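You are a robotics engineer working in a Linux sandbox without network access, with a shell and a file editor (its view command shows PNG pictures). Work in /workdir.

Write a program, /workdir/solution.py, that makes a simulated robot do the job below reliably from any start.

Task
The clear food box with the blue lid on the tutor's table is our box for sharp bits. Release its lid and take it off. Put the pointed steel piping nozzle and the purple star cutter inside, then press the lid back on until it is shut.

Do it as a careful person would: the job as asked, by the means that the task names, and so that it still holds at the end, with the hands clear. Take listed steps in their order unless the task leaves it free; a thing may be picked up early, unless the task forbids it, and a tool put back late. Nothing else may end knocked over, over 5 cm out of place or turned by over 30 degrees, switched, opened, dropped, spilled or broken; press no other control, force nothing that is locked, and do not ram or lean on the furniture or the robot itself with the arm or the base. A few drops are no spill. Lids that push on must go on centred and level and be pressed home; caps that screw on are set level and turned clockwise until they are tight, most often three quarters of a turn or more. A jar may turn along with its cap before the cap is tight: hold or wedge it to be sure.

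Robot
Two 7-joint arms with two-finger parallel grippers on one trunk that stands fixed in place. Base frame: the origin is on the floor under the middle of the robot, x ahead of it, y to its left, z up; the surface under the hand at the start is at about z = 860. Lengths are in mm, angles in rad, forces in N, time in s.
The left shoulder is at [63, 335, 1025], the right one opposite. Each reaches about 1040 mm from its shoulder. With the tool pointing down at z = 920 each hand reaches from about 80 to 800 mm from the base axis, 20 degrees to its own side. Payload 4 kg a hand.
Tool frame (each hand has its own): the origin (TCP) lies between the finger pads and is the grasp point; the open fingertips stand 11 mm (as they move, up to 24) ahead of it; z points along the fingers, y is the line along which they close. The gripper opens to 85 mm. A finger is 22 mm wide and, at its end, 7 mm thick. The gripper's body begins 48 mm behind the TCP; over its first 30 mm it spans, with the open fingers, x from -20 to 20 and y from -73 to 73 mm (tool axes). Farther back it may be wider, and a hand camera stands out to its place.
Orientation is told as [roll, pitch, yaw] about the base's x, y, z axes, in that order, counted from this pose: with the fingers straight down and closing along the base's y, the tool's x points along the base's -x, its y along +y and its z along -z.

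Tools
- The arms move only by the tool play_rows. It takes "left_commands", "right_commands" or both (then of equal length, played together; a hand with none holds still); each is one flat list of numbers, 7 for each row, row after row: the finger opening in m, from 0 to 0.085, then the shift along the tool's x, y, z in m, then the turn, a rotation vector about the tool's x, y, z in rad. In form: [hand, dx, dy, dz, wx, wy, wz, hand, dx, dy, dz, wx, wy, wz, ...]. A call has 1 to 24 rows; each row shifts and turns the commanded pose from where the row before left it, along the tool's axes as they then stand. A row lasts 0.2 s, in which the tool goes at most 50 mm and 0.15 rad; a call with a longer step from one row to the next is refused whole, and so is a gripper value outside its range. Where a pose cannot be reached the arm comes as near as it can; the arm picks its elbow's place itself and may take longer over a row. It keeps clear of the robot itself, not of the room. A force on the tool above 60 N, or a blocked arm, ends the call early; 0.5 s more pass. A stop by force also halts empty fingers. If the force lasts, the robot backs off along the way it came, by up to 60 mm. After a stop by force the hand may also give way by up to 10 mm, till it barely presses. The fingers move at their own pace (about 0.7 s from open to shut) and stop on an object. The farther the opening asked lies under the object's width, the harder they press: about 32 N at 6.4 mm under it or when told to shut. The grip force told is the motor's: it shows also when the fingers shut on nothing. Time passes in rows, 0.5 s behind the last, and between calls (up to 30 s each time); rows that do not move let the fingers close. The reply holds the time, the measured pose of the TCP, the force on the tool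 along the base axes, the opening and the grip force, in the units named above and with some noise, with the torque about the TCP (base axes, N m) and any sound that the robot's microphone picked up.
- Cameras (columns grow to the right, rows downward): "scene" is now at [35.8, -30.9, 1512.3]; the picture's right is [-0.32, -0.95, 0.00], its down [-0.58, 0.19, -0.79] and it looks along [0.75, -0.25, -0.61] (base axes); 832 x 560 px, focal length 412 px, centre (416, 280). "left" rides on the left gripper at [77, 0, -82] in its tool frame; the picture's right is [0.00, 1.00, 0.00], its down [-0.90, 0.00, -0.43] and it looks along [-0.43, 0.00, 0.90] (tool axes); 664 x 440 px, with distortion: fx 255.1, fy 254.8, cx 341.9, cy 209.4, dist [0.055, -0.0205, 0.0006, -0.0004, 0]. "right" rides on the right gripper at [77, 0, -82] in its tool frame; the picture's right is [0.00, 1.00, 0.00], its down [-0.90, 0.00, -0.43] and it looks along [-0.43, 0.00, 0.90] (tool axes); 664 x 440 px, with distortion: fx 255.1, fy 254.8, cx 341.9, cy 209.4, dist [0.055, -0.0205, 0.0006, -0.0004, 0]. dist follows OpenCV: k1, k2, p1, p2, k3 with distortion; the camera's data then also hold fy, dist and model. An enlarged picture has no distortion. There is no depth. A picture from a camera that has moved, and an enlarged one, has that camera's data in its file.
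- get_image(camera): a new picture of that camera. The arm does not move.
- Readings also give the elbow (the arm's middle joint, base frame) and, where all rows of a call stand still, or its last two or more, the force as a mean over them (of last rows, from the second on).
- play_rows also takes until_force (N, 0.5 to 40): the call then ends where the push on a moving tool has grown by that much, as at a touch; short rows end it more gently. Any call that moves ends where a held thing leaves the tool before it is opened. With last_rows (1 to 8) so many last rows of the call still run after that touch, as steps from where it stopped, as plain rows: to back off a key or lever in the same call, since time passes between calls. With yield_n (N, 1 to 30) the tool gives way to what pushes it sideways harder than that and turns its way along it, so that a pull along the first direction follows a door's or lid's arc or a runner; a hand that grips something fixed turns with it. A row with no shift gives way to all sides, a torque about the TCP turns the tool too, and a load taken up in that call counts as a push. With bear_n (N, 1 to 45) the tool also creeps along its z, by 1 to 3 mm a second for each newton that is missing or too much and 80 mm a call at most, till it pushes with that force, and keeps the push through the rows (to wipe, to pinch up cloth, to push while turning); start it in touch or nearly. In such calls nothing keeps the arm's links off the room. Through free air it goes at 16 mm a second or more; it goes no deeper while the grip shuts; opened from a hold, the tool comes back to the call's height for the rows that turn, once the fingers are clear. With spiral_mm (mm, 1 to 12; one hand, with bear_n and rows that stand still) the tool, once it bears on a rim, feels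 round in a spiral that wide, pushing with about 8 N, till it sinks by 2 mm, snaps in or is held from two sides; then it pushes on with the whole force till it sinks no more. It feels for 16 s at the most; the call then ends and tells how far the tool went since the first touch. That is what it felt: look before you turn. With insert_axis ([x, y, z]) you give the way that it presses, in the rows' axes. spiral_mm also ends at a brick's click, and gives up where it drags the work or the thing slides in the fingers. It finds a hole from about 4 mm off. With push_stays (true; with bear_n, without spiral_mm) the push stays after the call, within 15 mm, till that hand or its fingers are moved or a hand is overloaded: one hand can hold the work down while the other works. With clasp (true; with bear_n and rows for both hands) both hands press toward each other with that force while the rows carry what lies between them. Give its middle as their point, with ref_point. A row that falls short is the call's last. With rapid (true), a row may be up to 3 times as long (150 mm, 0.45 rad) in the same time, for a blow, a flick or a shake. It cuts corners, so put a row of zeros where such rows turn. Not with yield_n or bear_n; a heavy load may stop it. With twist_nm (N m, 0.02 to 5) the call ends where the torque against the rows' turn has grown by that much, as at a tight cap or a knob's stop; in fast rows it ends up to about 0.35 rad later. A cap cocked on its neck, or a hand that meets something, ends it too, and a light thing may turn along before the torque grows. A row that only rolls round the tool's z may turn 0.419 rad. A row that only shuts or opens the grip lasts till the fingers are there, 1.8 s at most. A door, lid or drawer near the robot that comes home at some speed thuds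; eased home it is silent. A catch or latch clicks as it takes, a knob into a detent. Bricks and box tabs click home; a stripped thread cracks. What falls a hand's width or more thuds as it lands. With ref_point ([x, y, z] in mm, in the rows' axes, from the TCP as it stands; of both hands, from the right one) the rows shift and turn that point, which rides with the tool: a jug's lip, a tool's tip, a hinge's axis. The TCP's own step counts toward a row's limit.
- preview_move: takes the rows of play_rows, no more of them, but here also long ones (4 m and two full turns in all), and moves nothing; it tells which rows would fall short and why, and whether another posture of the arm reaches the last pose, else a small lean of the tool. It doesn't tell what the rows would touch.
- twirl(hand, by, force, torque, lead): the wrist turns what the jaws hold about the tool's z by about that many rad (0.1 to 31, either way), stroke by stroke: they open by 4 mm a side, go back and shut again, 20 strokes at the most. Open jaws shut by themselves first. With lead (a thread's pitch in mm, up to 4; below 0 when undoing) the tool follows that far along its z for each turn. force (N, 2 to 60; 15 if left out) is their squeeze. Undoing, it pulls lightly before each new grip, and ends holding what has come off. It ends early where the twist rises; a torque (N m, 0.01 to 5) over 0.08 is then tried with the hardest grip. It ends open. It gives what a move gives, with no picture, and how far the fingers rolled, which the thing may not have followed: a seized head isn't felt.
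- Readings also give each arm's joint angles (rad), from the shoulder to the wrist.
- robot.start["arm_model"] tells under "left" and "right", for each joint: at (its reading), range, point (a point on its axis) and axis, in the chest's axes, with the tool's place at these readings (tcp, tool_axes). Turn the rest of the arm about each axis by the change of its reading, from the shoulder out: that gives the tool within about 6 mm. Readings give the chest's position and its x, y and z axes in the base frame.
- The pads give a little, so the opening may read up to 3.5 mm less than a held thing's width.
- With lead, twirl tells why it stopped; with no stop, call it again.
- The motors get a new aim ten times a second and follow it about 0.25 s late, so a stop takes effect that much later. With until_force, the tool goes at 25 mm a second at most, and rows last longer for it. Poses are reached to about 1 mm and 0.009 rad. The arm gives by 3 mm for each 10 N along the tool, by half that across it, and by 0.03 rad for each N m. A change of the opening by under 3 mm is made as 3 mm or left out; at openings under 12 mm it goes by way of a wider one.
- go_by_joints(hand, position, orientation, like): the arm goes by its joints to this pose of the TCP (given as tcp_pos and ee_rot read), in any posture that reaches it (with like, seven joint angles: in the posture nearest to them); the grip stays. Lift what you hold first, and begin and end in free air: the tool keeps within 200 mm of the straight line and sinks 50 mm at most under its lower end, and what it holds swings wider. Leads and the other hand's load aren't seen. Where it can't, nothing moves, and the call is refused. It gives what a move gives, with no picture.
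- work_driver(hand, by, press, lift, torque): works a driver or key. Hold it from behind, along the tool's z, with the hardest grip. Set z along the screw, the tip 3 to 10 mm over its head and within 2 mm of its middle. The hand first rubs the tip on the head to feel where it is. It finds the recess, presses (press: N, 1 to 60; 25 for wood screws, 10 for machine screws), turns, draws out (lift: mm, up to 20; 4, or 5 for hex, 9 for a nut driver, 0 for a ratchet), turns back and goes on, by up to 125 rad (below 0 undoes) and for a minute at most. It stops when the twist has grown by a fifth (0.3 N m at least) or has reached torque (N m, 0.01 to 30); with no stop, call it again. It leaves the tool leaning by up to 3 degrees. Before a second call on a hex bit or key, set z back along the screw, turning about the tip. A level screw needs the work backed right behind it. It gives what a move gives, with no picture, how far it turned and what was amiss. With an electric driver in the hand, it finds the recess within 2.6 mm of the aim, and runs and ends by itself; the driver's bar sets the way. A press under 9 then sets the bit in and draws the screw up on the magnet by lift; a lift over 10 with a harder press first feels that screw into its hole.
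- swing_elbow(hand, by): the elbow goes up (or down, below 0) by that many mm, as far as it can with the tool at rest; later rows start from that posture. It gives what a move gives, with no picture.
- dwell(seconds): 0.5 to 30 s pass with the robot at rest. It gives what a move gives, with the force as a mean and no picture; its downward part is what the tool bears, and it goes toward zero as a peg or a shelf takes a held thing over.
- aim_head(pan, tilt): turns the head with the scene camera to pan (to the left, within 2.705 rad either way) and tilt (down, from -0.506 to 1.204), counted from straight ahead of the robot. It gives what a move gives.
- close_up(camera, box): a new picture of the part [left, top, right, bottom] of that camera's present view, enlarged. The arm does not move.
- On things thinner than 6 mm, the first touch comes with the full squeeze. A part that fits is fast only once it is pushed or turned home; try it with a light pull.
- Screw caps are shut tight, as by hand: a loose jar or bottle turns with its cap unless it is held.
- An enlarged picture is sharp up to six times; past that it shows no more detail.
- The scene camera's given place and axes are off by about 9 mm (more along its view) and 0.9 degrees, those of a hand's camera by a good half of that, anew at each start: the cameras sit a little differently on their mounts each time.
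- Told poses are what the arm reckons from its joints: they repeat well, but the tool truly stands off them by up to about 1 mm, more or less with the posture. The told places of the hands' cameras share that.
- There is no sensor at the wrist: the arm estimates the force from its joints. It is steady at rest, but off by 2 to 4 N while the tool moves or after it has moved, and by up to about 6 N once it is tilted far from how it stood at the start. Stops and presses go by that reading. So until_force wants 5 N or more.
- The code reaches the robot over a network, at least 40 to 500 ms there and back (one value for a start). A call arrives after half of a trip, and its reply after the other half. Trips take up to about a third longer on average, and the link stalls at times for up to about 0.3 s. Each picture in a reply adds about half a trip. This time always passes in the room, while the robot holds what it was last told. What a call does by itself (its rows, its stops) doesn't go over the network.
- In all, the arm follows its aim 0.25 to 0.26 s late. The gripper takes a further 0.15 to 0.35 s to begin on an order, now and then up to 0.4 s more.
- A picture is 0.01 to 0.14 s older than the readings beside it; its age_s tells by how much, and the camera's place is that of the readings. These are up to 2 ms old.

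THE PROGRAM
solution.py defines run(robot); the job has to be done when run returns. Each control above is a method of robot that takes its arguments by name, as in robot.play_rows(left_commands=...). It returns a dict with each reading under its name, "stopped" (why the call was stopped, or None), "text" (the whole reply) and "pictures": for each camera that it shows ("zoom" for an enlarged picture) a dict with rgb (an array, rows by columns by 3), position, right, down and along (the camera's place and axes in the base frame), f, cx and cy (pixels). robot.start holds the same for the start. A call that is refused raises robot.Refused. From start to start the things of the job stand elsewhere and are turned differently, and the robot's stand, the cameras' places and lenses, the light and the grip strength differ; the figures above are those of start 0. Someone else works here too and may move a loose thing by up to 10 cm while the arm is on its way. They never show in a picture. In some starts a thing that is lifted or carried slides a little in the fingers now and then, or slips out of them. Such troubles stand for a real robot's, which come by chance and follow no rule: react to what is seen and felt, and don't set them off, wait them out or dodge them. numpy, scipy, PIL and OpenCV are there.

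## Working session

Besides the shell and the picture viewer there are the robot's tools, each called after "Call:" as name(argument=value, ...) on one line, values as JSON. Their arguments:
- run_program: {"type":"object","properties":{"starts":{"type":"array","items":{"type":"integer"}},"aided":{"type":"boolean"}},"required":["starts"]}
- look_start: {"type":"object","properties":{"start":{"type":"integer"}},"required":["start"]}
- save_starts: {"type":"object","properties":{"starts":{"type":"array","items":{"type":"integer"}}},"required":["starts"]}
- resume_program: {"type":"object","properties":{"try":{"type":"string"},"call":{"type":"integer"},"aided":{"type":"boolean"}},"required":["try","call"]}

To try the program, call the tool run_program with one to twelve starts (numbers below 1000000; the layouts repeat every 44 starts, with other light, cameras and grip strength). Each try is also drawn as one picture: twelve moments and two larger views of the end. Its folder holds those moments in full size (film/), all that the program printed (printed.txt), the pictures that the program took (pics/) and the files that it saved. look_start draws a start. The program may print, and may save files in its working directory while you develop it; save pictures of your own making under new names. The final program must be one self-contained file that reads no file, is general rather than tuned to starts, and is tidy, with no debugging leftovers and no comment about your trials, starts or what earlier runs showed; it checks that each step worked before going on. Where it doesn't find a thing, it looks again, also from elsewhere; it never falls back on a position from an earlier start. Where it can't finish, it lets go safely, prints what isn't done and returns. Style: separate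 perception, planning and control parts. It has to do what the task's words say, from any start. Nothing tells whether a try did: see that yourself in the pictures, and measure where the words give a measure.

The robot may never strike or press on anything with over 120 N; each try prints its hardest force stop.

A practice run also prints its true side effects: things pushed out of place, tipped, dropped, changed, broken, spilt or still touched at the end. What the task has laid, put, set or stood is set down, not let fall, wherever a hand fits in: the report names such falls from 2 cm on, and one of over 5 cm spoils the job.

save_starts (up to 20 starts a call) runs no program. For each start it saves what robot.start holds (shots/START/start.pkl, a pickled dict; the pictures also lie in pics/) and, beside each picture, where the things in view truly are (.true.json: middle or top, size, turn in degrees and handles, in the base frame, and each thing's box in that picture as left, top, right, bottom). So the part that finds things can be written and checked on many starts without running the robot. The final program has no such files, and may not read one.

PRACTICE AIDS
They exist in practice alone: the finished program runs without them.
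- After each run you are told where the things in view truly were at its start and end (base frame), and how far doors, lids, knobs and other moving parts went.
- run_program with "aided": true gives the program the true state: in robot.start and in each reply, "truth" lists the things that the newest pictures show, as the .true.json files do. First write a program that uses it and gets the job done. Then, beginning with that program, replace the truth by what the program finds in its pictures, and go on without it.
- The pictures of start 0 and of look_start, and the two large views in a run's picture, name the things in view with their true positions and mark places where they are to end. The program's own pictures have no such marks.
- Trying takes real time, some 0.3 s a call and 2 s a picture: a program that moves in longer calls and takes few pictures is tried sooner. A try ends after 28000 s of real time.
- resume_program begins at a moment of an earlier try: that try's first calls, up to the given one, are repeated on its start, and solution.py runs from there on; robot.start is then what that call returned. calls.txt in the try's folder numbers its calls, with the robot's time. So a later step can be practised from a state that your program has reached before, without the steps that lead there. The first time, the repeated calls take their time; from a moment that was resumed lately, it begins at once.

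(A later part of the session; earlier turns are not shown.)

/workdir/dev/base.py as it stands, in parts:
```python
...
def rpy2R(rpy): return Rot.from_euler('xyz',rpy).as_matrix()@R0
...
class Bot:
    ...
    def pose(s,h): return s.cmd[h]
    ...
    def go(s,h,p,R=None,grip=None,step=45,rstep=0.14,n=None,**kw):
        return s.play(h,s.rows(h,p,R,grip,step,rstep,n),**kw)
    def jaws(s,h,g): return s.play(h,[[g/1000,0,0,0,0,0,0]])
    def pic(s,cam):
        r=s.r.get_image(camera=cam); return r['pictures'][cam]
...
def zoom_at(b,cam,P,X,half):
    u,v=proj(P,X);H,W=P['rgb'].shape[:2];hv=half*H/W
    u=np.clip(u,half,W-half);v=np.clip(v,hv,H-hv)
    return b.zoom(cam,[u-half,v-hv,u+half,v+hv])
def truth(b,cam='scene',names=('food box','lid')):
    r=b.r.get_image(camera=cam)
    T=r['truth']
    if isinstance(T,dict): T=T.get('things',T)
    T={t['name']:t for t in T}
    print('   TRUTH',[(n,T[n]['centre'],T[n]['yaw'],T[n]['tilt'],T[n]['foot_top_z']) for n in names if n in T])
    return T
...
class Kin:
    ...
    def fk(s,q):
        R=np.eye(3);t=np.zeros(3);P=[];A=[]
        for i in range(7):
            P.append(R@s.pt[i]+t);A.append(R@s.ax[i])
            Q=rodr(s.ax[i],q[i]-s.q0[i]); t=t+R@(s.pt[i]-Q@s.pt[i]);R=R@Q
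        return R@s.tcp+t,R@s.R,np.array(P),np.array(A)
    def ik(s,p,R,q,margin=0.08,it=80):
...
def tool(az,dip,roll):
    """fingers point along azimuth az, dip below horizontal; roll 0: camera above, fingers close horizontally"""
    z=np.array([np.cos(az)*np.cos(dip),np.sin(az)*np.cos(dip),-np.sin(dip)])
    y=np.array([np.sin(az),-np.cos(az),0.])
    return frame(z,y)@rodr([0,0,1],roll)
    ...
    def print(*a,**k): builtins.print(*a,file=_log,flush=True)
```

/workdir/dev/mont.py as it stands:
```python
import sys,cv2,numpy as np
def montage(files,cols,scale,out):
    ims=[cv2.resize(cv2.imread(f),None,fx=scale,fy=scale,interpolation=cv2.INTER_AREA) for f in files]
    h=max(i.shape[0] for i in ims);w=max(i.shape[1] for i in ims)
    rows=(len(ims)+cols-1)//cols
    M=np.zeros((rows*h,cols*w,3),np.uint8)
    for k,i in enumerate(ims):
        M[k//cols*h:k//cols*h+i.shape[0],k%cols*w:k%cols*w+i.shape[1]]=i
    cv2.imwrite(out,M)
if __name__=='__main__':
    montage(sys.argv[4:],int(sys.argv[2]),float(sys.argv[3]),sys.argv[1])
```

```bash
cd /workdir; d=$(ls -d runs/* | tail -1); cat $d/log.txt | cut -c1-250; python3 dev/mont.py /tmp/m.png 2 1 $d/pics/*zoom.png
```

```text
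left t 55.0 p [476.5, 178.3, 1112.7] r [0.972, -0.002, -1.573] F [-0.5, 0.2, -0.3] M [-0.07, -0.2, -0.09] gap 0.0 27.9  
right t 57.9 p [630.6, 19.0, 996.6] r [0.002, 0.37, -1.575] F [1.1, -0.4, -0.1] M [0.03, 0.17, -0.11] gap 0.0 28.1  
right t 58.8 p [630.0, 19.1, 951.2] r [0.0, 0.372, -1.573] F [1.7, 0.1, 0.5] M [-0.05, 0.21, -0.19] gap 0.0 28.4  ['heard: snap']
   TRUTH [('food box', [630.0, 28.0, 890.0], 90.0, 0, [860.0, 921.0]), ('lid', [630.0, 28.0, 919.0], 90.0, 0, [911.0, 928.0])]
right t 60.0 p [629.8, 18.8, 950.1] r [0.001, 0.37, -1.574] F [1.9, -0.1, 0.3] M [-0.02, 0.26, -0.18] gap 0.0 28.5  
right t 60.9 p [629.8, 18.8, 950.0] r [0.001, 0.37, -1.574] F [1.8, -0.2, 2.1] M [-0.04, 0.27, -0.18] gap 0.0 24.6  
   TRUTH [('food box', [630.0, 28.0, 890.0], 90.0, 0, [860.0, 921.0]), ('lid', [630.0, 28.0, 919.0], 90.0, 0, [911.0, 928.0])]
right t 62.3 p [629.8, 18.8, 949.9] r [0.001, 0.37, -1.574] F [1.6, -0.2, 4.0] M [-0.04, 0.27, -0.19] gap 0.0 25.2  
right t 63.2 p [629.8, 18.8, 949.8] r [0.002, 0.37, -1.572] F [1.1, -0.5, 5.3] M [-0.06, 0.26, -0.19] gap 0.0 24.7  
right t 64.1 p [629.8, 18.8, 949.8] r [0.003, 0.371, -1.573] F [0.9, -0.8, 6.5] M [-0.05, 0.3, -0.18] gap 0.0 24.7  
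   TRUTH [('food box', [630.0, 28.0, 890.0], 90.0, 0, [860.0, 921.0]), ('lid', [630.0, 28.0, 919.0], 90.0, 0, [911.0, 928.0])]
right t 65.4 p [629.8, 18.8, 949.7] r [0.003, 0.371, -1.573] F [0.6, -1.0, 7.5] M [-0.05, 0.31, -0.18] gap 0.0 25.8  
right t 66.3 p [629.9, 18.8, 949.7] r [0.003, 0.371, -1.573] F [0.2, -1.1, 8.7] M [-0.07, 0.32, -0.18] gap 0.0 25.0  
right t 67.2 p [630.0, 18.9, 949.6] r [0.005, 0.373, -1.573] F [-0.6, -1.9, 12.2] M [-0.09, 0.34, -0.18] gap 0.0 25.4  
right t 68.1 p [630.0, 19.0, 949.8] r [0.007, 0.373, -1.571] F [-1.0, -2.0, 13.5] M [-0.1, 0.33, -0.19] gap 0.0 25.0  
right t 69.1 p [630.1, 19.0, 949.8] r [0.009, 0.373, -1.571] F [-1.5, -2.5, 15.8] M [-0.11, 0.36, -0.19] gap 0.0 24.9  
   TRUTH [('food box', [630.0, 29.0, 890.0], 90.0, 0, [860.0, 921.0]), ('lid', [631.0, 29.0, 919.0], 90.0, 0, [911.0, 928.0])]
right t 70.3 p [630.2, 19.1, 949.7] r [0.01, 0.377, -1.569] F [-1.1, -1.4, 17.8] M [-0.1, 0.34, -0.19] gap 0.0 24.7  
right t 72.0 p [629.9, 19.7, 976.6] r [0.0, 0.37, -1.574] F [1.8, -0.8, -0.1] M [0.0, 0.15, -0.05] gap 0.0 28.1  
   TRUTH [('food box', [630.0, 28.0, 890.0], 90.0, 0, [860.0, 921.0]), ('lid', [630.0, 28.0, 919.0], 90.0, 0, [911.0, 928.0])]
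right t 74.8 p [630.0, -179.4, 1076.3] r [-0.002, 0.368, -1.572] F [1.7, 1.1, 0.7] M [-0.39, 0.34, -0.09] gap 0.0 28.3  
right t 80.4 p [560.8, 39.1, 1259.6] r [1.571, 0.447, 0.002] F [4.2, -0.1, -3.2] M [0.58, -0.08, 0.36] gap 85.3 0.0  
right t 81.3 p [560.8, 39.3, 1259.7] r [1.571, 0.447, 0.002] F [4.2, -0.2, -3.2] M [0.58, -0.08, 0.36] gap 85.3 0.0  
right t 83.5 p [560.8, 39.3, 1259.7] r [1.571, 0.447, 0.002] F [4.1, -0.2, -3.1] M [0.57, -0.08, 0.35] gap 50.4 0.1  
right t 85.7 p [560.8, 39.3, 1259.7] r [1.571, 0.447, 0.002] F [4.2, -0.2, -3.2] M [0.58, -0.09, 0.36] gap 20.5 0.0  
right t 89.3 p [560.3, 40.0, 1260.2] r [-1.56, 1.121, -3.13] F [3.4, -1.2, -1.1] M [0.26, -0.06, 0.3] gap 85.0 0.0  
right t 90.3 p [560.3, 39.8, 1260.2] r [-1.56, 1.123, -3.13] F [3.3, -1.3, -1.2] M [0.26, -0.06, 0.3] gap 85.0 0.0  
right t 92.4 p [560.4, 39.7, 1260.2] r [-1.56, 1.123, -3.13] F [3.3, -1.3, -1.1] M [0.26, -0.06, 0.3] gap 50.0 0.0  
right t 94.5 p [560.4, 39.7, 1260.1] r [-1.56, 1.123, -3.13] F [3.3, -1.4, -1.2] M [0.27, -0.06, 0.3] gap 20.2 0.1  
```

View /tmp/m.png

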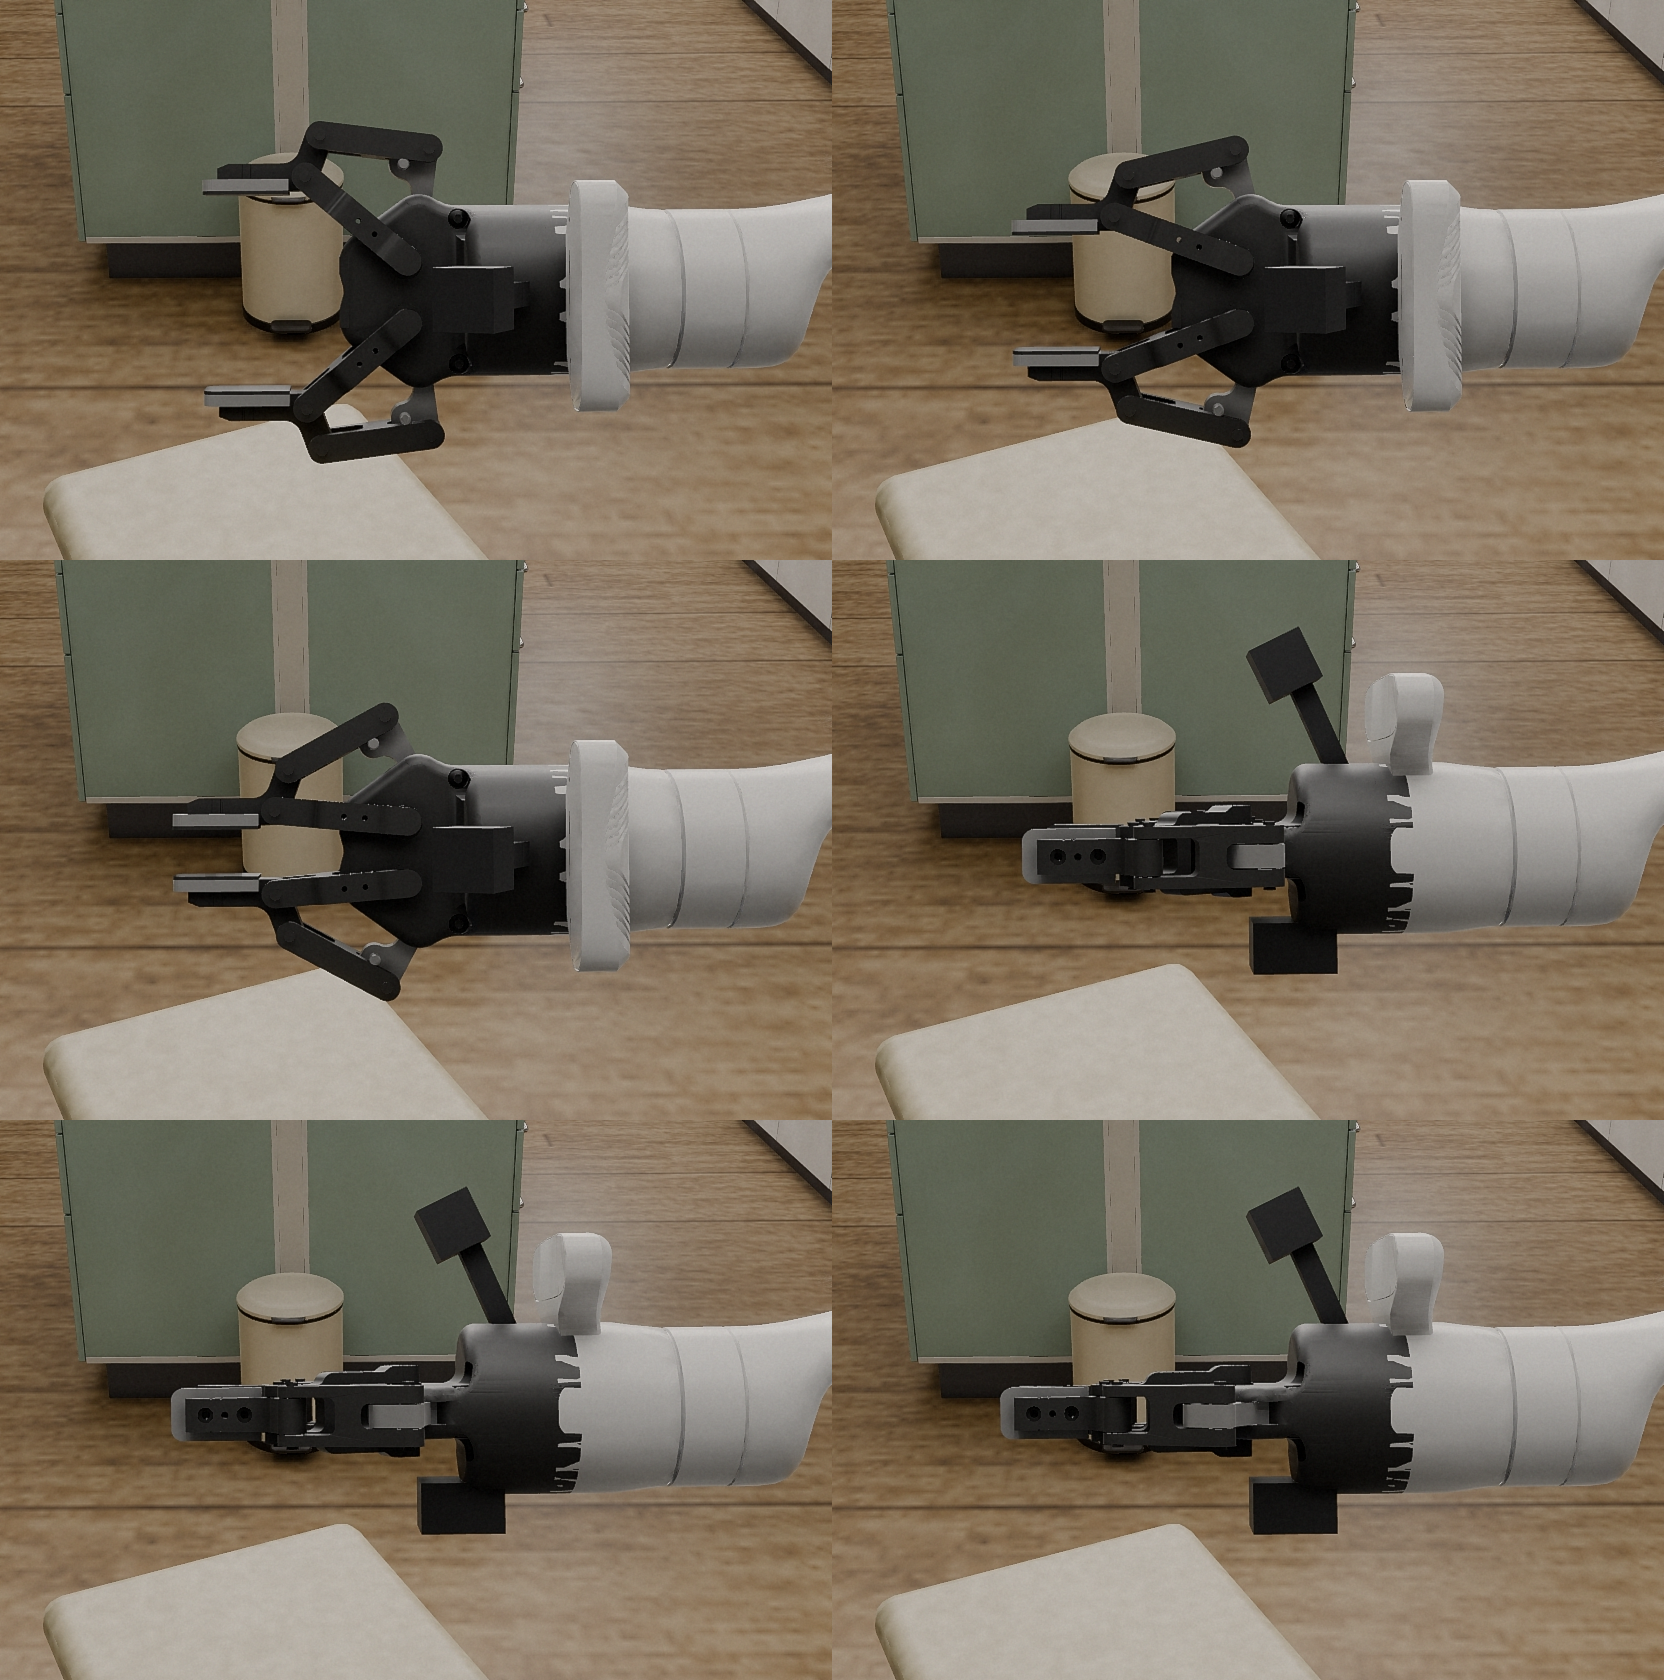

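```bash
cd /workdir; cat > dev/e1.py <<'E'
def run(robot):
    b=Bot(robot)
    b.grip={'left':0,'right':0}
    h='left';p,R=b.pose(h);z=R[:,2]
    p0=np.array([570.1,28.6,930.4])
    b.go(h,p0+[0,0,25],R,step=10)
    b.jaws('right',85)
    pr,Rr=b.pose('right')
    b.go('right',pr-80*Rr[:,2],Rr)
    b.go('right',pr-80*Rr[:,2]+[0,-100,100],Rr)
    b.go(h,p0+[-130,170,25],R,step=20)
    P=b.pic('scene'); zoom_at(b,'scene',P,[630,29,890],70)
    h='right'
    R=tool(np.pi/2,np.pi/2,0)
    b.go(h,[630,20,1010],R)
    P=b.pic(h); zoom_at(b,h,P,[630,29,900],150)
    R=tool(np.pi/2,np.pi/2-0.3,0)
    b.go(h,[630,-30,990],R)
    P=b.pic(h); zoom_at(b,h,P,[630,29,900],150)
    R=tool(np.pi/2,np.pi/2,np.pi/2)
    b.go(h,[630,29,1010],R)
    print(b.last['right_joint angles'])
    P=b.pic(h); zoom_at(b,h,P,[630,29,900],150)
    b.jaws(h,0)
    b.go(h,[630,29,905],R)
    b.go(h,[630,29,875],R,step=2,until_force=5)
    b.go(h,[630,29,915],R)
    b.go(h,[630,29,1010],R,grip=70)
    R=tool(np.pi/2,np.pi/2,0)
    b.go(h,[472,-373,1010],R)
    b.go(h,[472,-373,940],R)
    P=b.pic(h); zoom_at(b,h,P,[472,-373,870],80)
    b.go(h,[472,-373,886],R,step=15)
    b.jaws(h,0)
    P=b.pic(h); zoom_at(b,h,P,[472,-373,870],130)
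    b.go(h,[472,-373,920],R,step=15)
    truth(b,h,['star cookie cutter'])
    b.go(h,[472,-373,886],R,step=15)
    b.jaws(h,70)
    b.go(h,[472,-373,1010],R)
    b.go(h,[600,0,1010],R)
    R=tool(0.7,0.9,0)
    c=np.array([728,204,860])
    b.go(h,c+[0,0,150],R,grip=50)
    b.go(h,c+[0,0,100]-30*R[:,2],R,grip=50)
    P=b.pic(h); zoom_at(b,h,P,c+[0,0,20],60)
    for zz in (38,30,22,14):
        b.go(h,c+[0,0,zz]-20*R[:,2]+11*R[:,0],R,grip=40)
        b.jaws(h,0)
        truth(b,h,['used piping nozzle'])
        b.jaws(h,40)
    P=b.pic(h); zoom_at(b,h,P,c+[0,0,20],90)
E
cat dev/base.py dev/e1.py > solution.py
```

```text
(no output)
```

Call:
resume_program(try="009_start6", call=29, aided=true)

```text
start 6: the program ran to its end; ended at 109 s after 57 calls; force stops 0; side effects: food box/cap is still touched; picture: runs/015_start6/film.png
truly, at the start (base frame, mm): food box middle [630.0, 28.0, 890.0], turned 90.0 degrees; used piping nozzle middle [728.0, 204.0, 881.0], turned -17.0 degrees; star cookie cutter middle [472.0, -373.0, 870.0], turned -94.0 degrees; right tutor socket switch middle [272.0, 77.0, 931.0], turned to -7.0 degrees (shut -7.0, open 7.0); left tutor socket switch middle [272.0, 33.0, 931.0], turned to -7.0 degrees (shut -7.0, open 7.0); lid middle [630.0, 28.0, 919.0], turned 90.0 degrees; two-tier marbled cake middle [525.0, 435.0, 991.0], turned 90.0 degrees; plain cookie middle [410.0, -122.0, 864.0], turned 90.0 degrees
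truly, at the end (base frame, mm): food box middle [630.0, 29.0, 890.0], turned 90.0 degrees; used piping nozzle middle [728.0, 204.0, 881.0], turned -16.0 degrees; lid middle [519.0, 172.0, 944.0], turned 90.0 degrees; right tutor socket switch middle [272.0, 77.0, 931.0], turned to -7.0 degrees (shut -7.0, open 7.0); left tutor socket switch middle [272.0, 33.0, 931.0], turned to -7.0 degrees (shut -7.0, open 7.0); two-tier marbled cake middle [525.0, 435.0, 991.0], turned 90.0 degrees; plain cookie middle [410.0, -122.0, 864.0], turned 90.0 degrees
truly, parts that move: right tutor socket switch turns from -7 (shut) to 7 (open) degrees: -7 at the start, -7 to -7 on the way, -7 at the end; left tutor socket switch turns from -7 (shut) to 7 (open) degrees: -7 at the start, -7 to -7 on the way, -7 at the end
```

```bash
cd /workdir; d=$(ls -d runs/* | tail -1); cat $d/log.txt | cut -c1-250 | sed 's/ M \[[^]]*\]//'; python3 dev/mont.py /tmp/m.png 3 0.9 $d/pics/*zoom.png
```

```text
left t 37.5 p [570.3, 28.8, 954.6] r [0.97, -0.002, -1.572] F [-1.7, 0.3, -1.5] gap 20.5 34.3  
right t 38.8 p [629.7, -32.6, 882.2] r [0.009, 1.122, -1.564] F [2.9, -0.5, -1.4] gap 85.3 0.1  
right t 39.9 p [630.0, -104.6, 917.5] r [0.009, 1.122, -1.564] F [3.0, 1.6, -1.7] gap 85.3 0.0  
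right t 41.4 p [630.4, -205.2, 1017.3] r [0.005, 1.121, -1.567] F [4.1, -0.6, -0.9] gap 85.3 0.0  
left t 44.4 p [459.6, 172.0, 955.0] r [0.97, -0.002, -1.571] F [-1.5, 0.3, 0.7] gap 20.5 34.6  ['left hand out of reach, approached as far as the arm can: row 10 (row 10: joint 4 at its end (1 is at the shoulder); short by 14.0 
right t 47.9 p [631.5, 20.0, 1010.6] r [-0.003, 0.003, -1.571] F [1.0, -0.6, 0.1] gap 85.3 0.1  
right t 50.0 p [630.8, -29.1, 990.2] r [0.0, 0.298, -1.569] F [1.2, 0.6, 0.7] gap 85.3 0.1  
right t 56.1 p [631.0, 28.7, 1010.3] r [-0.004, 0.002, -3.14] F [0.6, -0.6, 1.1] gap 85.3 0.2  
[0.557, 1.161, -0.579, 0.017, 0.572, 1.962, -0.567]
right t 59.1 p [630.8, 28.6, 1009.9] r [-0.004, 0.0, -3.14] F [0.7, 0.1, 0.4] gap 0.0 28.0  
right t 60.5 p [630.9, 29.1, 906.6] r [-0.002, 0.002, -3.14] F [-0.1, -0.1, 1.5] gap 0.0 28.1  
right t 63.9 p [630.8, 28.5, 888.0] r [-0.002, 0.0, -3.14] F [0.2, -0.2, 1.7] gap 0.0 24.6 STOP stopped in row 13 (right hand): the force on the tool changed by as mu 
right t 65.6 p [630.0, 30.0, 914.7] r [0.0, -0.005, -3.14] F [1.1, -0.7, 0.2] gap 0.0 28.5  
right t 67.2 p [630.3, 29.4, 1008.7] r [-0.004, 0.0, 3.135] F [1.4, -0.1, 1.3] gap 69.8 0.1  
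right t 71.6 p [472.2, -371.5, 1010.6] r [0.0, -0.003, -1.573] F [0.5, 0.3, 1.1] gap 69.8 0.0  
right t 73.4 p [472.1, -372.7, 941.2] r [0.0, -0.003, -1.573] F [1.0, 0.1, 0.5] gap 69.8 0.1  
right t 75.6 p [472.0, -371.9, 887.6] r [-0.002, -0.003, -1.571] F [1.2, -1.0, 1.2] gap 69.8 0.1  
right t 77.6 p [472.3, -372.2, 887.1] r [-0.003, -0.002, -1.571] F [1.5, -1.0, 0.9] gap 51.8 34.8  
right t 79.5 p [471.6, -372.3, 921.4] r [-0.003, -0.002, -1.573] F [1.0, -1.0, 0.9] gap 51.8 34.6  
   TRUTH [('star cookie cutter', [472.0, -373.0, 904.0], -94.0, 0, [894.0, 914.0])]
right t 81.1 p [471.4, -372.2, 887.0] r [-0.003, -0.002, -1.571] F [1.3, -0.9, 0.8] gap 51.8 34.9  
right t 82.8 p [471.3, -372.4, 887.0] r [-0.003, -0.002, -1.571] F [1.1, -1.0, 0.7] gap 70.9 0.1  
right t 84.2 p [472.2, -371.8, 1011.0] r [-0.002, -0.002, -1.571] F [-0.2, -0.2, 1.2] gap 70.9 0.0  
right t 86.8 p [600.2, 1.1, 1009.4] r [-0.007, -0.005, -1.573] F [1.3, -0.2, 0.7] gap 70.9 0.0  
right t 89.1 p [728.4, 204.6, 1009.5] r [-0.001, 0.661, -2.442] F [1.9, -1.5, -0.4] gap 49.7 0.0  
right t 90.7 p [713.6, 192.1, 982.9] r [0.0, 0.663, -2.44] F [1.0, -1.4, -1.9] gap 49.7 0.0  
right t 93.0 p [725.3, 202.0, 919.6] r [0.0, 0.665, -2.445] F [0.9, -1.9, -1.6] gap 39.6 0.0  
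right t 94.5 p [725.4, 201.8, 920.1] r [0.0, 0.665, -2.445] F [1.0, -1.7, -1.3] gap 10.1 35.3  
   TRUTH [('used piping nozzle', [728.0, 204.0, 881.0], -17.0, 1, [860.0, 902.0])]
right t 96.3 p [725.4, 201.8, 920.0] r [0.0, 0.665, -2.445] F [1.0, -1.6, -1.7] gap 40.3 0.2  
right t 97.2 p [725.4, 202.3, 911.2] r [0.0, 0.665, -2.445] F [1.8, -1.7, -1.6] gap 40.3 0.1  
right t 98.7 p [725.3, 202.2, 911.4] r [0.0, 0.665, -2.445] F [1.8, -1.7, -1.3] gap 13.0 35.3  
   TRUTH [('used piping nozzle', [728.0, 204.0, 881.0], -16.0, 0, [860.0, 902.0])]
right t 100.4 p [725.3, 202.2, 911.4] r [0.0, 0.665, -2.445] F [1.8, -1.7, -1.5] gap 40.0 0.0  
right t 101.3 p [725.4, 201.6, 903.2] r [0.0, 0.667, -2.445] F [2.4, -1.8, -0.3] gap 40.0 0.1  
right t 102.8 p [725.0, 201.9, 903.3] r [0.0, 0.665, -2.445] F [2.4, -1.6, -0.5] gap 15.8 35.1  
   TRUTH [('used piping nozzle', [728.0, 204.0, 881.0], -16.0, 0, [860.0, 902.0])]
right t 104.4 p [725.0, 201.9, 903.2] r [0.0, 0.665, -2.445] F [2.4, -1.5, -0.5] gap 40.7 0.0  
right t 105.3 p [725.1, 202.0, 895.6] r [0.0, 0.665, -2.445] F [2.3, -1.1, -0.9] gap 40.7 0.0  
right t 106.7 p [725.1, 201.9, 895.6] r [0.0, 0.665, -2.445] F [2.3, -1.0, -1.2] gap 18.4 35.3  
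   TRUTH [('used piping nozzle', [728.0, 204.0, 881.0], -16.0, 0, [860.0, 902.0])]
right t 108.5 p [725.1, 201.9, 895.6] r [0.0, 0.665, -2.445] F [2.3, -1.1, -1.1] gap 40.3 0.0  
```

View /tmp/m.png

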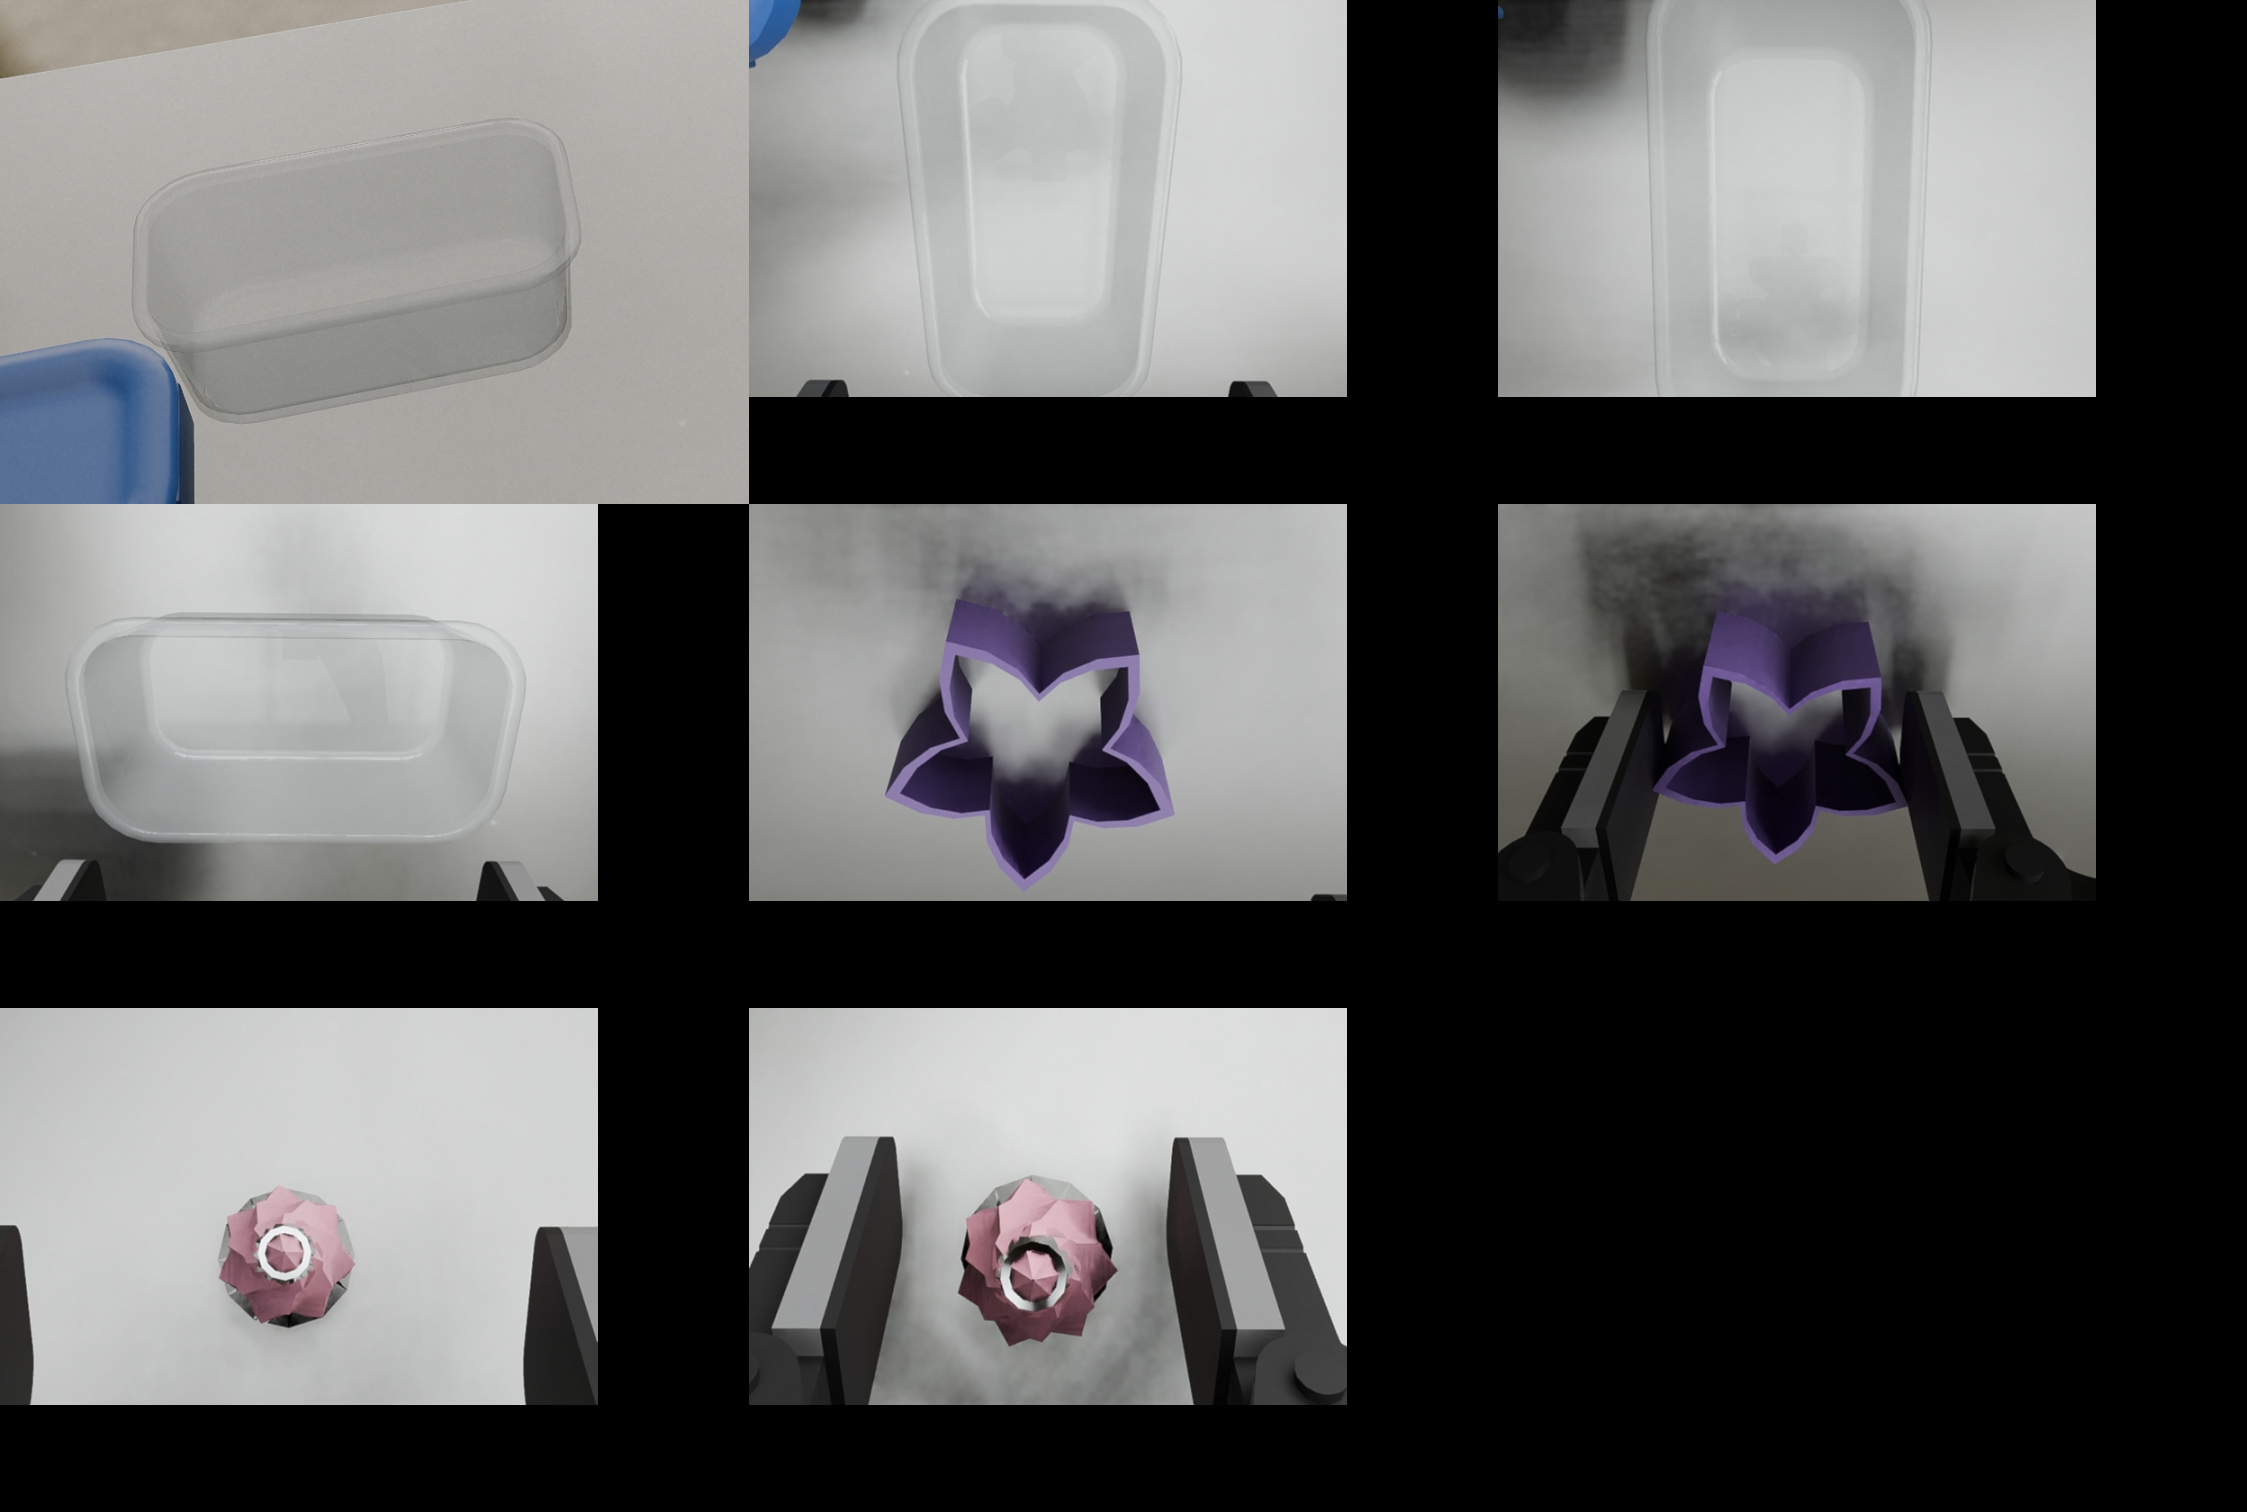

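```bash
cd /workdir; cat > dev/e1.py <<'E'
def run(robot):
    b=Bot(robot)
    K={h:Kin(robot.start,h) for h in ('left','right')}
    def mv(h,p,R):
        q=np.array(b.last[h+'_joint angles']); p0,Ra=b.pose(h); w=Rot.from_matrix(Ra.T@R).as_rotvec()
        for t in np.linspace(0,1,15)[1:]:
            q2=K[h].ik(p0+t*(np.array(p)-p0),Ra@Rot.from_rotvec(w*t).as_matrix(),q,margin=0)
            if q2 is not None: q=q2
        b.go(h,p,R)
        print('    pred',np.round(q,2),np.round(K[h].fk(q)[2][3]),'\n    got ',np.round(b.last[h+'_joint angles'],2),b.last[h+'_elbow'])
    for h,s in (('left',1),('right',-1)):
        p,R=b.pose(h)
        mv(h,[p[0],p[1],1240],R)
        mv(h,[250,s*520,1240],rpy2R([0,0,-0.9 if s<0 else -0.2]))
    robot.aim_head(pan=0,tilt=0.88)
    r=robot.get_image(camera='scene')
    T={t['name']:t for t in r['truth']}; c=np.array(T['lid']['centre'])
    P=r['pictures']['scene']
    zoom_at(b,'scene',P,c,70)
    import json
    json.dump(r['truth'],open('truth.json','w'))
    h='right'
    mv(h,[400,-350,1200],tool(np.pi/2,1.4,0))
    mv(h,c+[0,-130,110],tool(np.pi/2,1.0,0)); b.pic(h)
    mv(h,c+[-40,-40,120],tool(0.6,1.0,0)); b.pic(h)
    mv(h,c+[-100,0,80],tool(-0.1,0.8,0)); b.pic(h)
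    mv(h,[400,-350,1200],tool(np.pi/2,1.4,0))
    h='left'
    mv(h,[380,200,1240],tool(np.pi/2,1.5,0))
    mv(h,[450,100,1200],tool(0,1.2,0))
    mv(h,c+[-60,40,120],tool(-0.7,1.0,0)); b.pic(h)
    mv(h,c+[-100,0,90],tool(0,0.8,0)); b.pic(h)
    mv(h,c+[-110,0,60],tool(0,0.6,np.pi/2)); b.pic(h)
E
cat dev/base.py dev/e1.py > solution.py
```

```text
(no output)
```

Call:
run_program(starts=[0,4,43], aided=true)

```text
start 0: the program crashed; ended at 9 s after 6 calls; force stops 0; side effects: none; picture: runs/016_start0/film.png
truly, at the start (base frame, mm): food box middle [680.0, -15.0, 890.0], turned 90.0 degrees; used piping nozzle middle [594.0, 120.0, 881.0], turned 166.0 degrees; star cookie cutter middle [698.0, -157.0, 870.0], turned -133.0 degrees; right tutor socket switch middle [322.0, 27.0, 931.0], turned to -7.0 degrees (shut -7.0, open 7.0); left tutor socket switch middle [322.0, -17.0, 931.0], turned to -7.0 degrees (shut -7.0, open 7.0); plain cookie middle [460.0, -165.0, 864.0], turned 90.0 degrees; two-tier marbled cake middle [575.0, 385.0, 991.0], turned 90.0 degrees; lid middle [680.0, -15.0, 919.0], turned 90.0 degrees
truly, at the end (base frame, mm): food box middle [680.0, -15.0, 890.0], turned 90.0 degrees; used piping nozzle middle [594.0, 120.0, 881.0], turned 166.0 degrees; star cookie cutter middle [698.0, -157.0, 870.0], turned -133.0 degrees; two-tier marbled cake middle [575.0, 385.0, 991.0], turned 90.0 degrees
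truly, parts that move: right tutor socket switch turns from -7 (shut) to 7 (open) degrees: -7 at the start, -7 to -7 on the way, -7 at the end; left tutor socket switch turns from -7 (shut) to 7 (open) degrees: -7 at the start, -7 to -7 on the way, -7 at the end
Traceback (most recent call last):
  File "solution.py", line 118, in run
    T={t['name']:t for t in r['truth']}; c=np.array(T['lid']['centre'])
                                                    ~^^^^^^^
KeyError: 'lid'

start 4: the program crashed; ended at 13 s after 6 calls; force stops 0; side effects: none; picture: runs/016_start4/film.png
truly, at the start (base frame, mm): food box middle [630.0, -243.0, 890.0], turned 90.0 degrees; used piping nozzle middle [757.0, -215.0, 881.0], turned 13.0 degrees; star cookie cutter middle [537.0, -394.0, 870.0], turned 17.0 degrees; left tutor socket switch middle [272.0, -17.0, 931.0], turned to -7.0 degrees (shut -7.0, open 7.0); right tutor socket switch middle [272.0, 27.0, 931.0], turned to -7.0 degrees (shut -7.0, open 7.0); plain cookie middle [410.0, -393.0, 864.0], turned 90.0 degrees; lid middle [630.0, -243.0, 919.0], turned 90.0 degrees
truly, at the end (base frame, mm): food box middle [630.0, -243.0, 890.0], turned 90.0 degrees; used piping nozzle middle [757.0, -215.0, 881.0], turned 13.0 degrees; star cookie cutter middle [537.0, -394.0, 870.0], turned 17.0 degrees; two-tier marbled cake middle [525.0, 385.0, 991.0], turned 90.0 degrees; plain cookie middle [410.0, -393.0, 864.0], turned 90.0 degrees
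truly, parts that move: left tutor socket switch turns from -7 (shut) to 7 (open) degrees: -7 at the start, -7 to -7 on the way, -7 at the end; right tutor socket switch turns from -7 (shut) to 7 (open) degrees: -7 at the start, -7 to -7 on the way, -7 at the end
Traceback (most recent call last):
  File "solution.py", line 118, in run
    T={t['name']:t for t in r['truth']}; c=np.array(T['lid']['centre'])
                                                    ~^^^^^^^
KeyError: 'lid'

start 43: the program crashed; ended at 11 s after 6 calls; force stops 0; side effects: none; picture: runs/016_start43/film.png
truly, at the start (base frame, mm): food box middle [818.0, -70.0, 890.0], turned 90.0 degrees; used piping nozzle middle [790.0, 92.0, 881.0], turned 83.0 degrees; star cookie cutter middle [821.0, -268.0, 870.0], turned -132.0 degrees; left tutor socket switch middle [322.0, -17.0, 931.0], turned to -7.0 degrees (shut -7.0, open 7.0); right tutor socket switch middle [322.0, 27.0, 931.0], turned to -7.0 degrees (shut -7.0, open 7.0); plain cookie middle [598.0, -220.0, 864.0], turned 90.0 degrees; two-tier marbled cake middle [575.0, 385.0, 991.0], turned 90.0 degrees
truly, at the end (base frame, mm): food box middle [818.0, -70.0, 890.0], turned 90.0 degrees; used piping nozzle middle [790.0, 92.0, 881.0], turned 83.0 degrees; star cookie cutter middle [821.0, -268.0, 870.0], turned -132.0 degrees; two-tier marbled cake middle [575.0, 385.0, 991.0], turned 90.0 degrees
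truly, parts that move: left tutor socket switch turns from -7 (shut) to 7 (open) degrees: -7 at the start, -7 to -7 on the way, -7 at the end; right tutor socket switch turns from -7 (shut) to 7 (open) degrees: -7 at the start, -7 to -7 on the way, -7 at the end
Traceback (most recent call last):
  File "solution.py", line 118, in run
    T={t['name']:t for t in r['truth']}; c=np.array(T['lid']['centre'])
                                                    ~^^^^^^^
KeyError: 'lid'
```

```bash
cd /workdir; for d in $(ls -d runs/* | tail -3 | head -2); do cat $d/log.txt | cut -c1-250 | sed 's/ F \[.*gap [0-9. ]*//'; done
```

```text
left t 1.0 p [352.6, 133.1, 1239.9] r [0.0, -0.004, 0.002]
    pred [ 0.5   0.14 -0.12  1.08  0.02  1.92  2.53] [ 113.  307. 1442.] 
    got  [ 0.49  0.14 -0.12  1.08  0.02  1.92  2.53] [113.1, 308.0, 1442.0]
left t 4.2 p [272.1, 440.0, 1238.8] r [0.0, -0.004, -0.157]['left hand out of reach, approached as far as the arm can: row 8 (row 8: joint 6, 7 at its end (1 is at the shoulder); short by 38.0
    pred [ 1.17 -0.4   0.84  1.39  0.33  2.01  3.05] [   4.  480. 1414.] 
    got  [ 1.23 -0.48  0.85  1.38  0.4   2.05  3.06] [3.0, 512.1, 1399.9]
right t 5.4 p [404.6, -219.0, 1239.5] r [0.002, -0.002, 0.0]
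    pred [-0.42  0.31 -1.16  1.03  0.31  1.96  2.54] [ 170. -389. 1427.] 
    got  [-0.42  0.31 -1.16  1.03  0.3   1.96  2.54] [168.1, -388.0, 1427.0]
right t 7.7 p [248.9, -520.6, 1239.8] r [0.004, 0.004, -0.906]
    pred [-1.3  -0.11 -0.8   1.3  -0.08  1.92  3.04] [  40. -282. 1442.] 
    got  [-1.1  -0.06 -0.27  1.29 -0.02  1.92  3.06] [43.2, -309.1, 1445.1]
left t 1.6 p [374.2, -26.7, 1240.7] r [-0.023, -0.012, 0.007]
    pred [ 0.87  0.48  0.07  0.65 -0.03  2.02  2.31] [ 188.  185. 1398.] 
    got  [ 0.91  0.47  0.18  0.6  -0.1   2.05  2.34] [182.1, 181.8, 1398.9]
left t 5.3 p [269.3, 436.6, 1238.9] r [0.0, -0.005, -0.169]['left hand out of reach, approached as far as the arm can: row 12 (row 12: joint 6, 7 at its end (1 is at the shoulder); short by 43.0 
    pred [ 1.15 -0.4   0.81  1.39  0.31  2.01  3.05] [   3.  477. 1415.] 
    got  [ 1.22 -0.48  0.83  1.39  0.4   2.05  3.06] [1.3, 512.0, 1400.1]
right t 6.4 p [380.1, -439.2, 1239.8] r [-0.002, -0.002, 0.0]
    pred [ 0.15  0.1   0.58  1.14 -0.06  1.92 -2.74] [ 105. -329. 1443.] 
    got  [ 0.15  0.1   0.57  1.14 -0.05  1.91 -2.74] [104.2, -330.3, 1443.3]
right t 10.9 p [249.6, -519.9, 1240.5] r [-0.002, -0.004, -0.902]
    pred [ 0.12 -0.01  0.62  1.24  0.    1.91 -3.02] [  61. -336. 1446.] 
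    got  [ 0.76  0.34  2.19  1.32 -0.3   2.   -2.72] [174.1, -242.1, 1421.0]
```

```bash
cd /workdir; python3 dev/mont.py /tmp/m.png 2 1 runs/016_start0/pics/*scene.png runs/016_start43/pics/*scene.png; ls runs/016_start0/pics
```

```text
000_left.json
000_left.png
000_right.json
000_right.png
000_scene.json
000_scene.png
007_scene.json
007_scene.png
```

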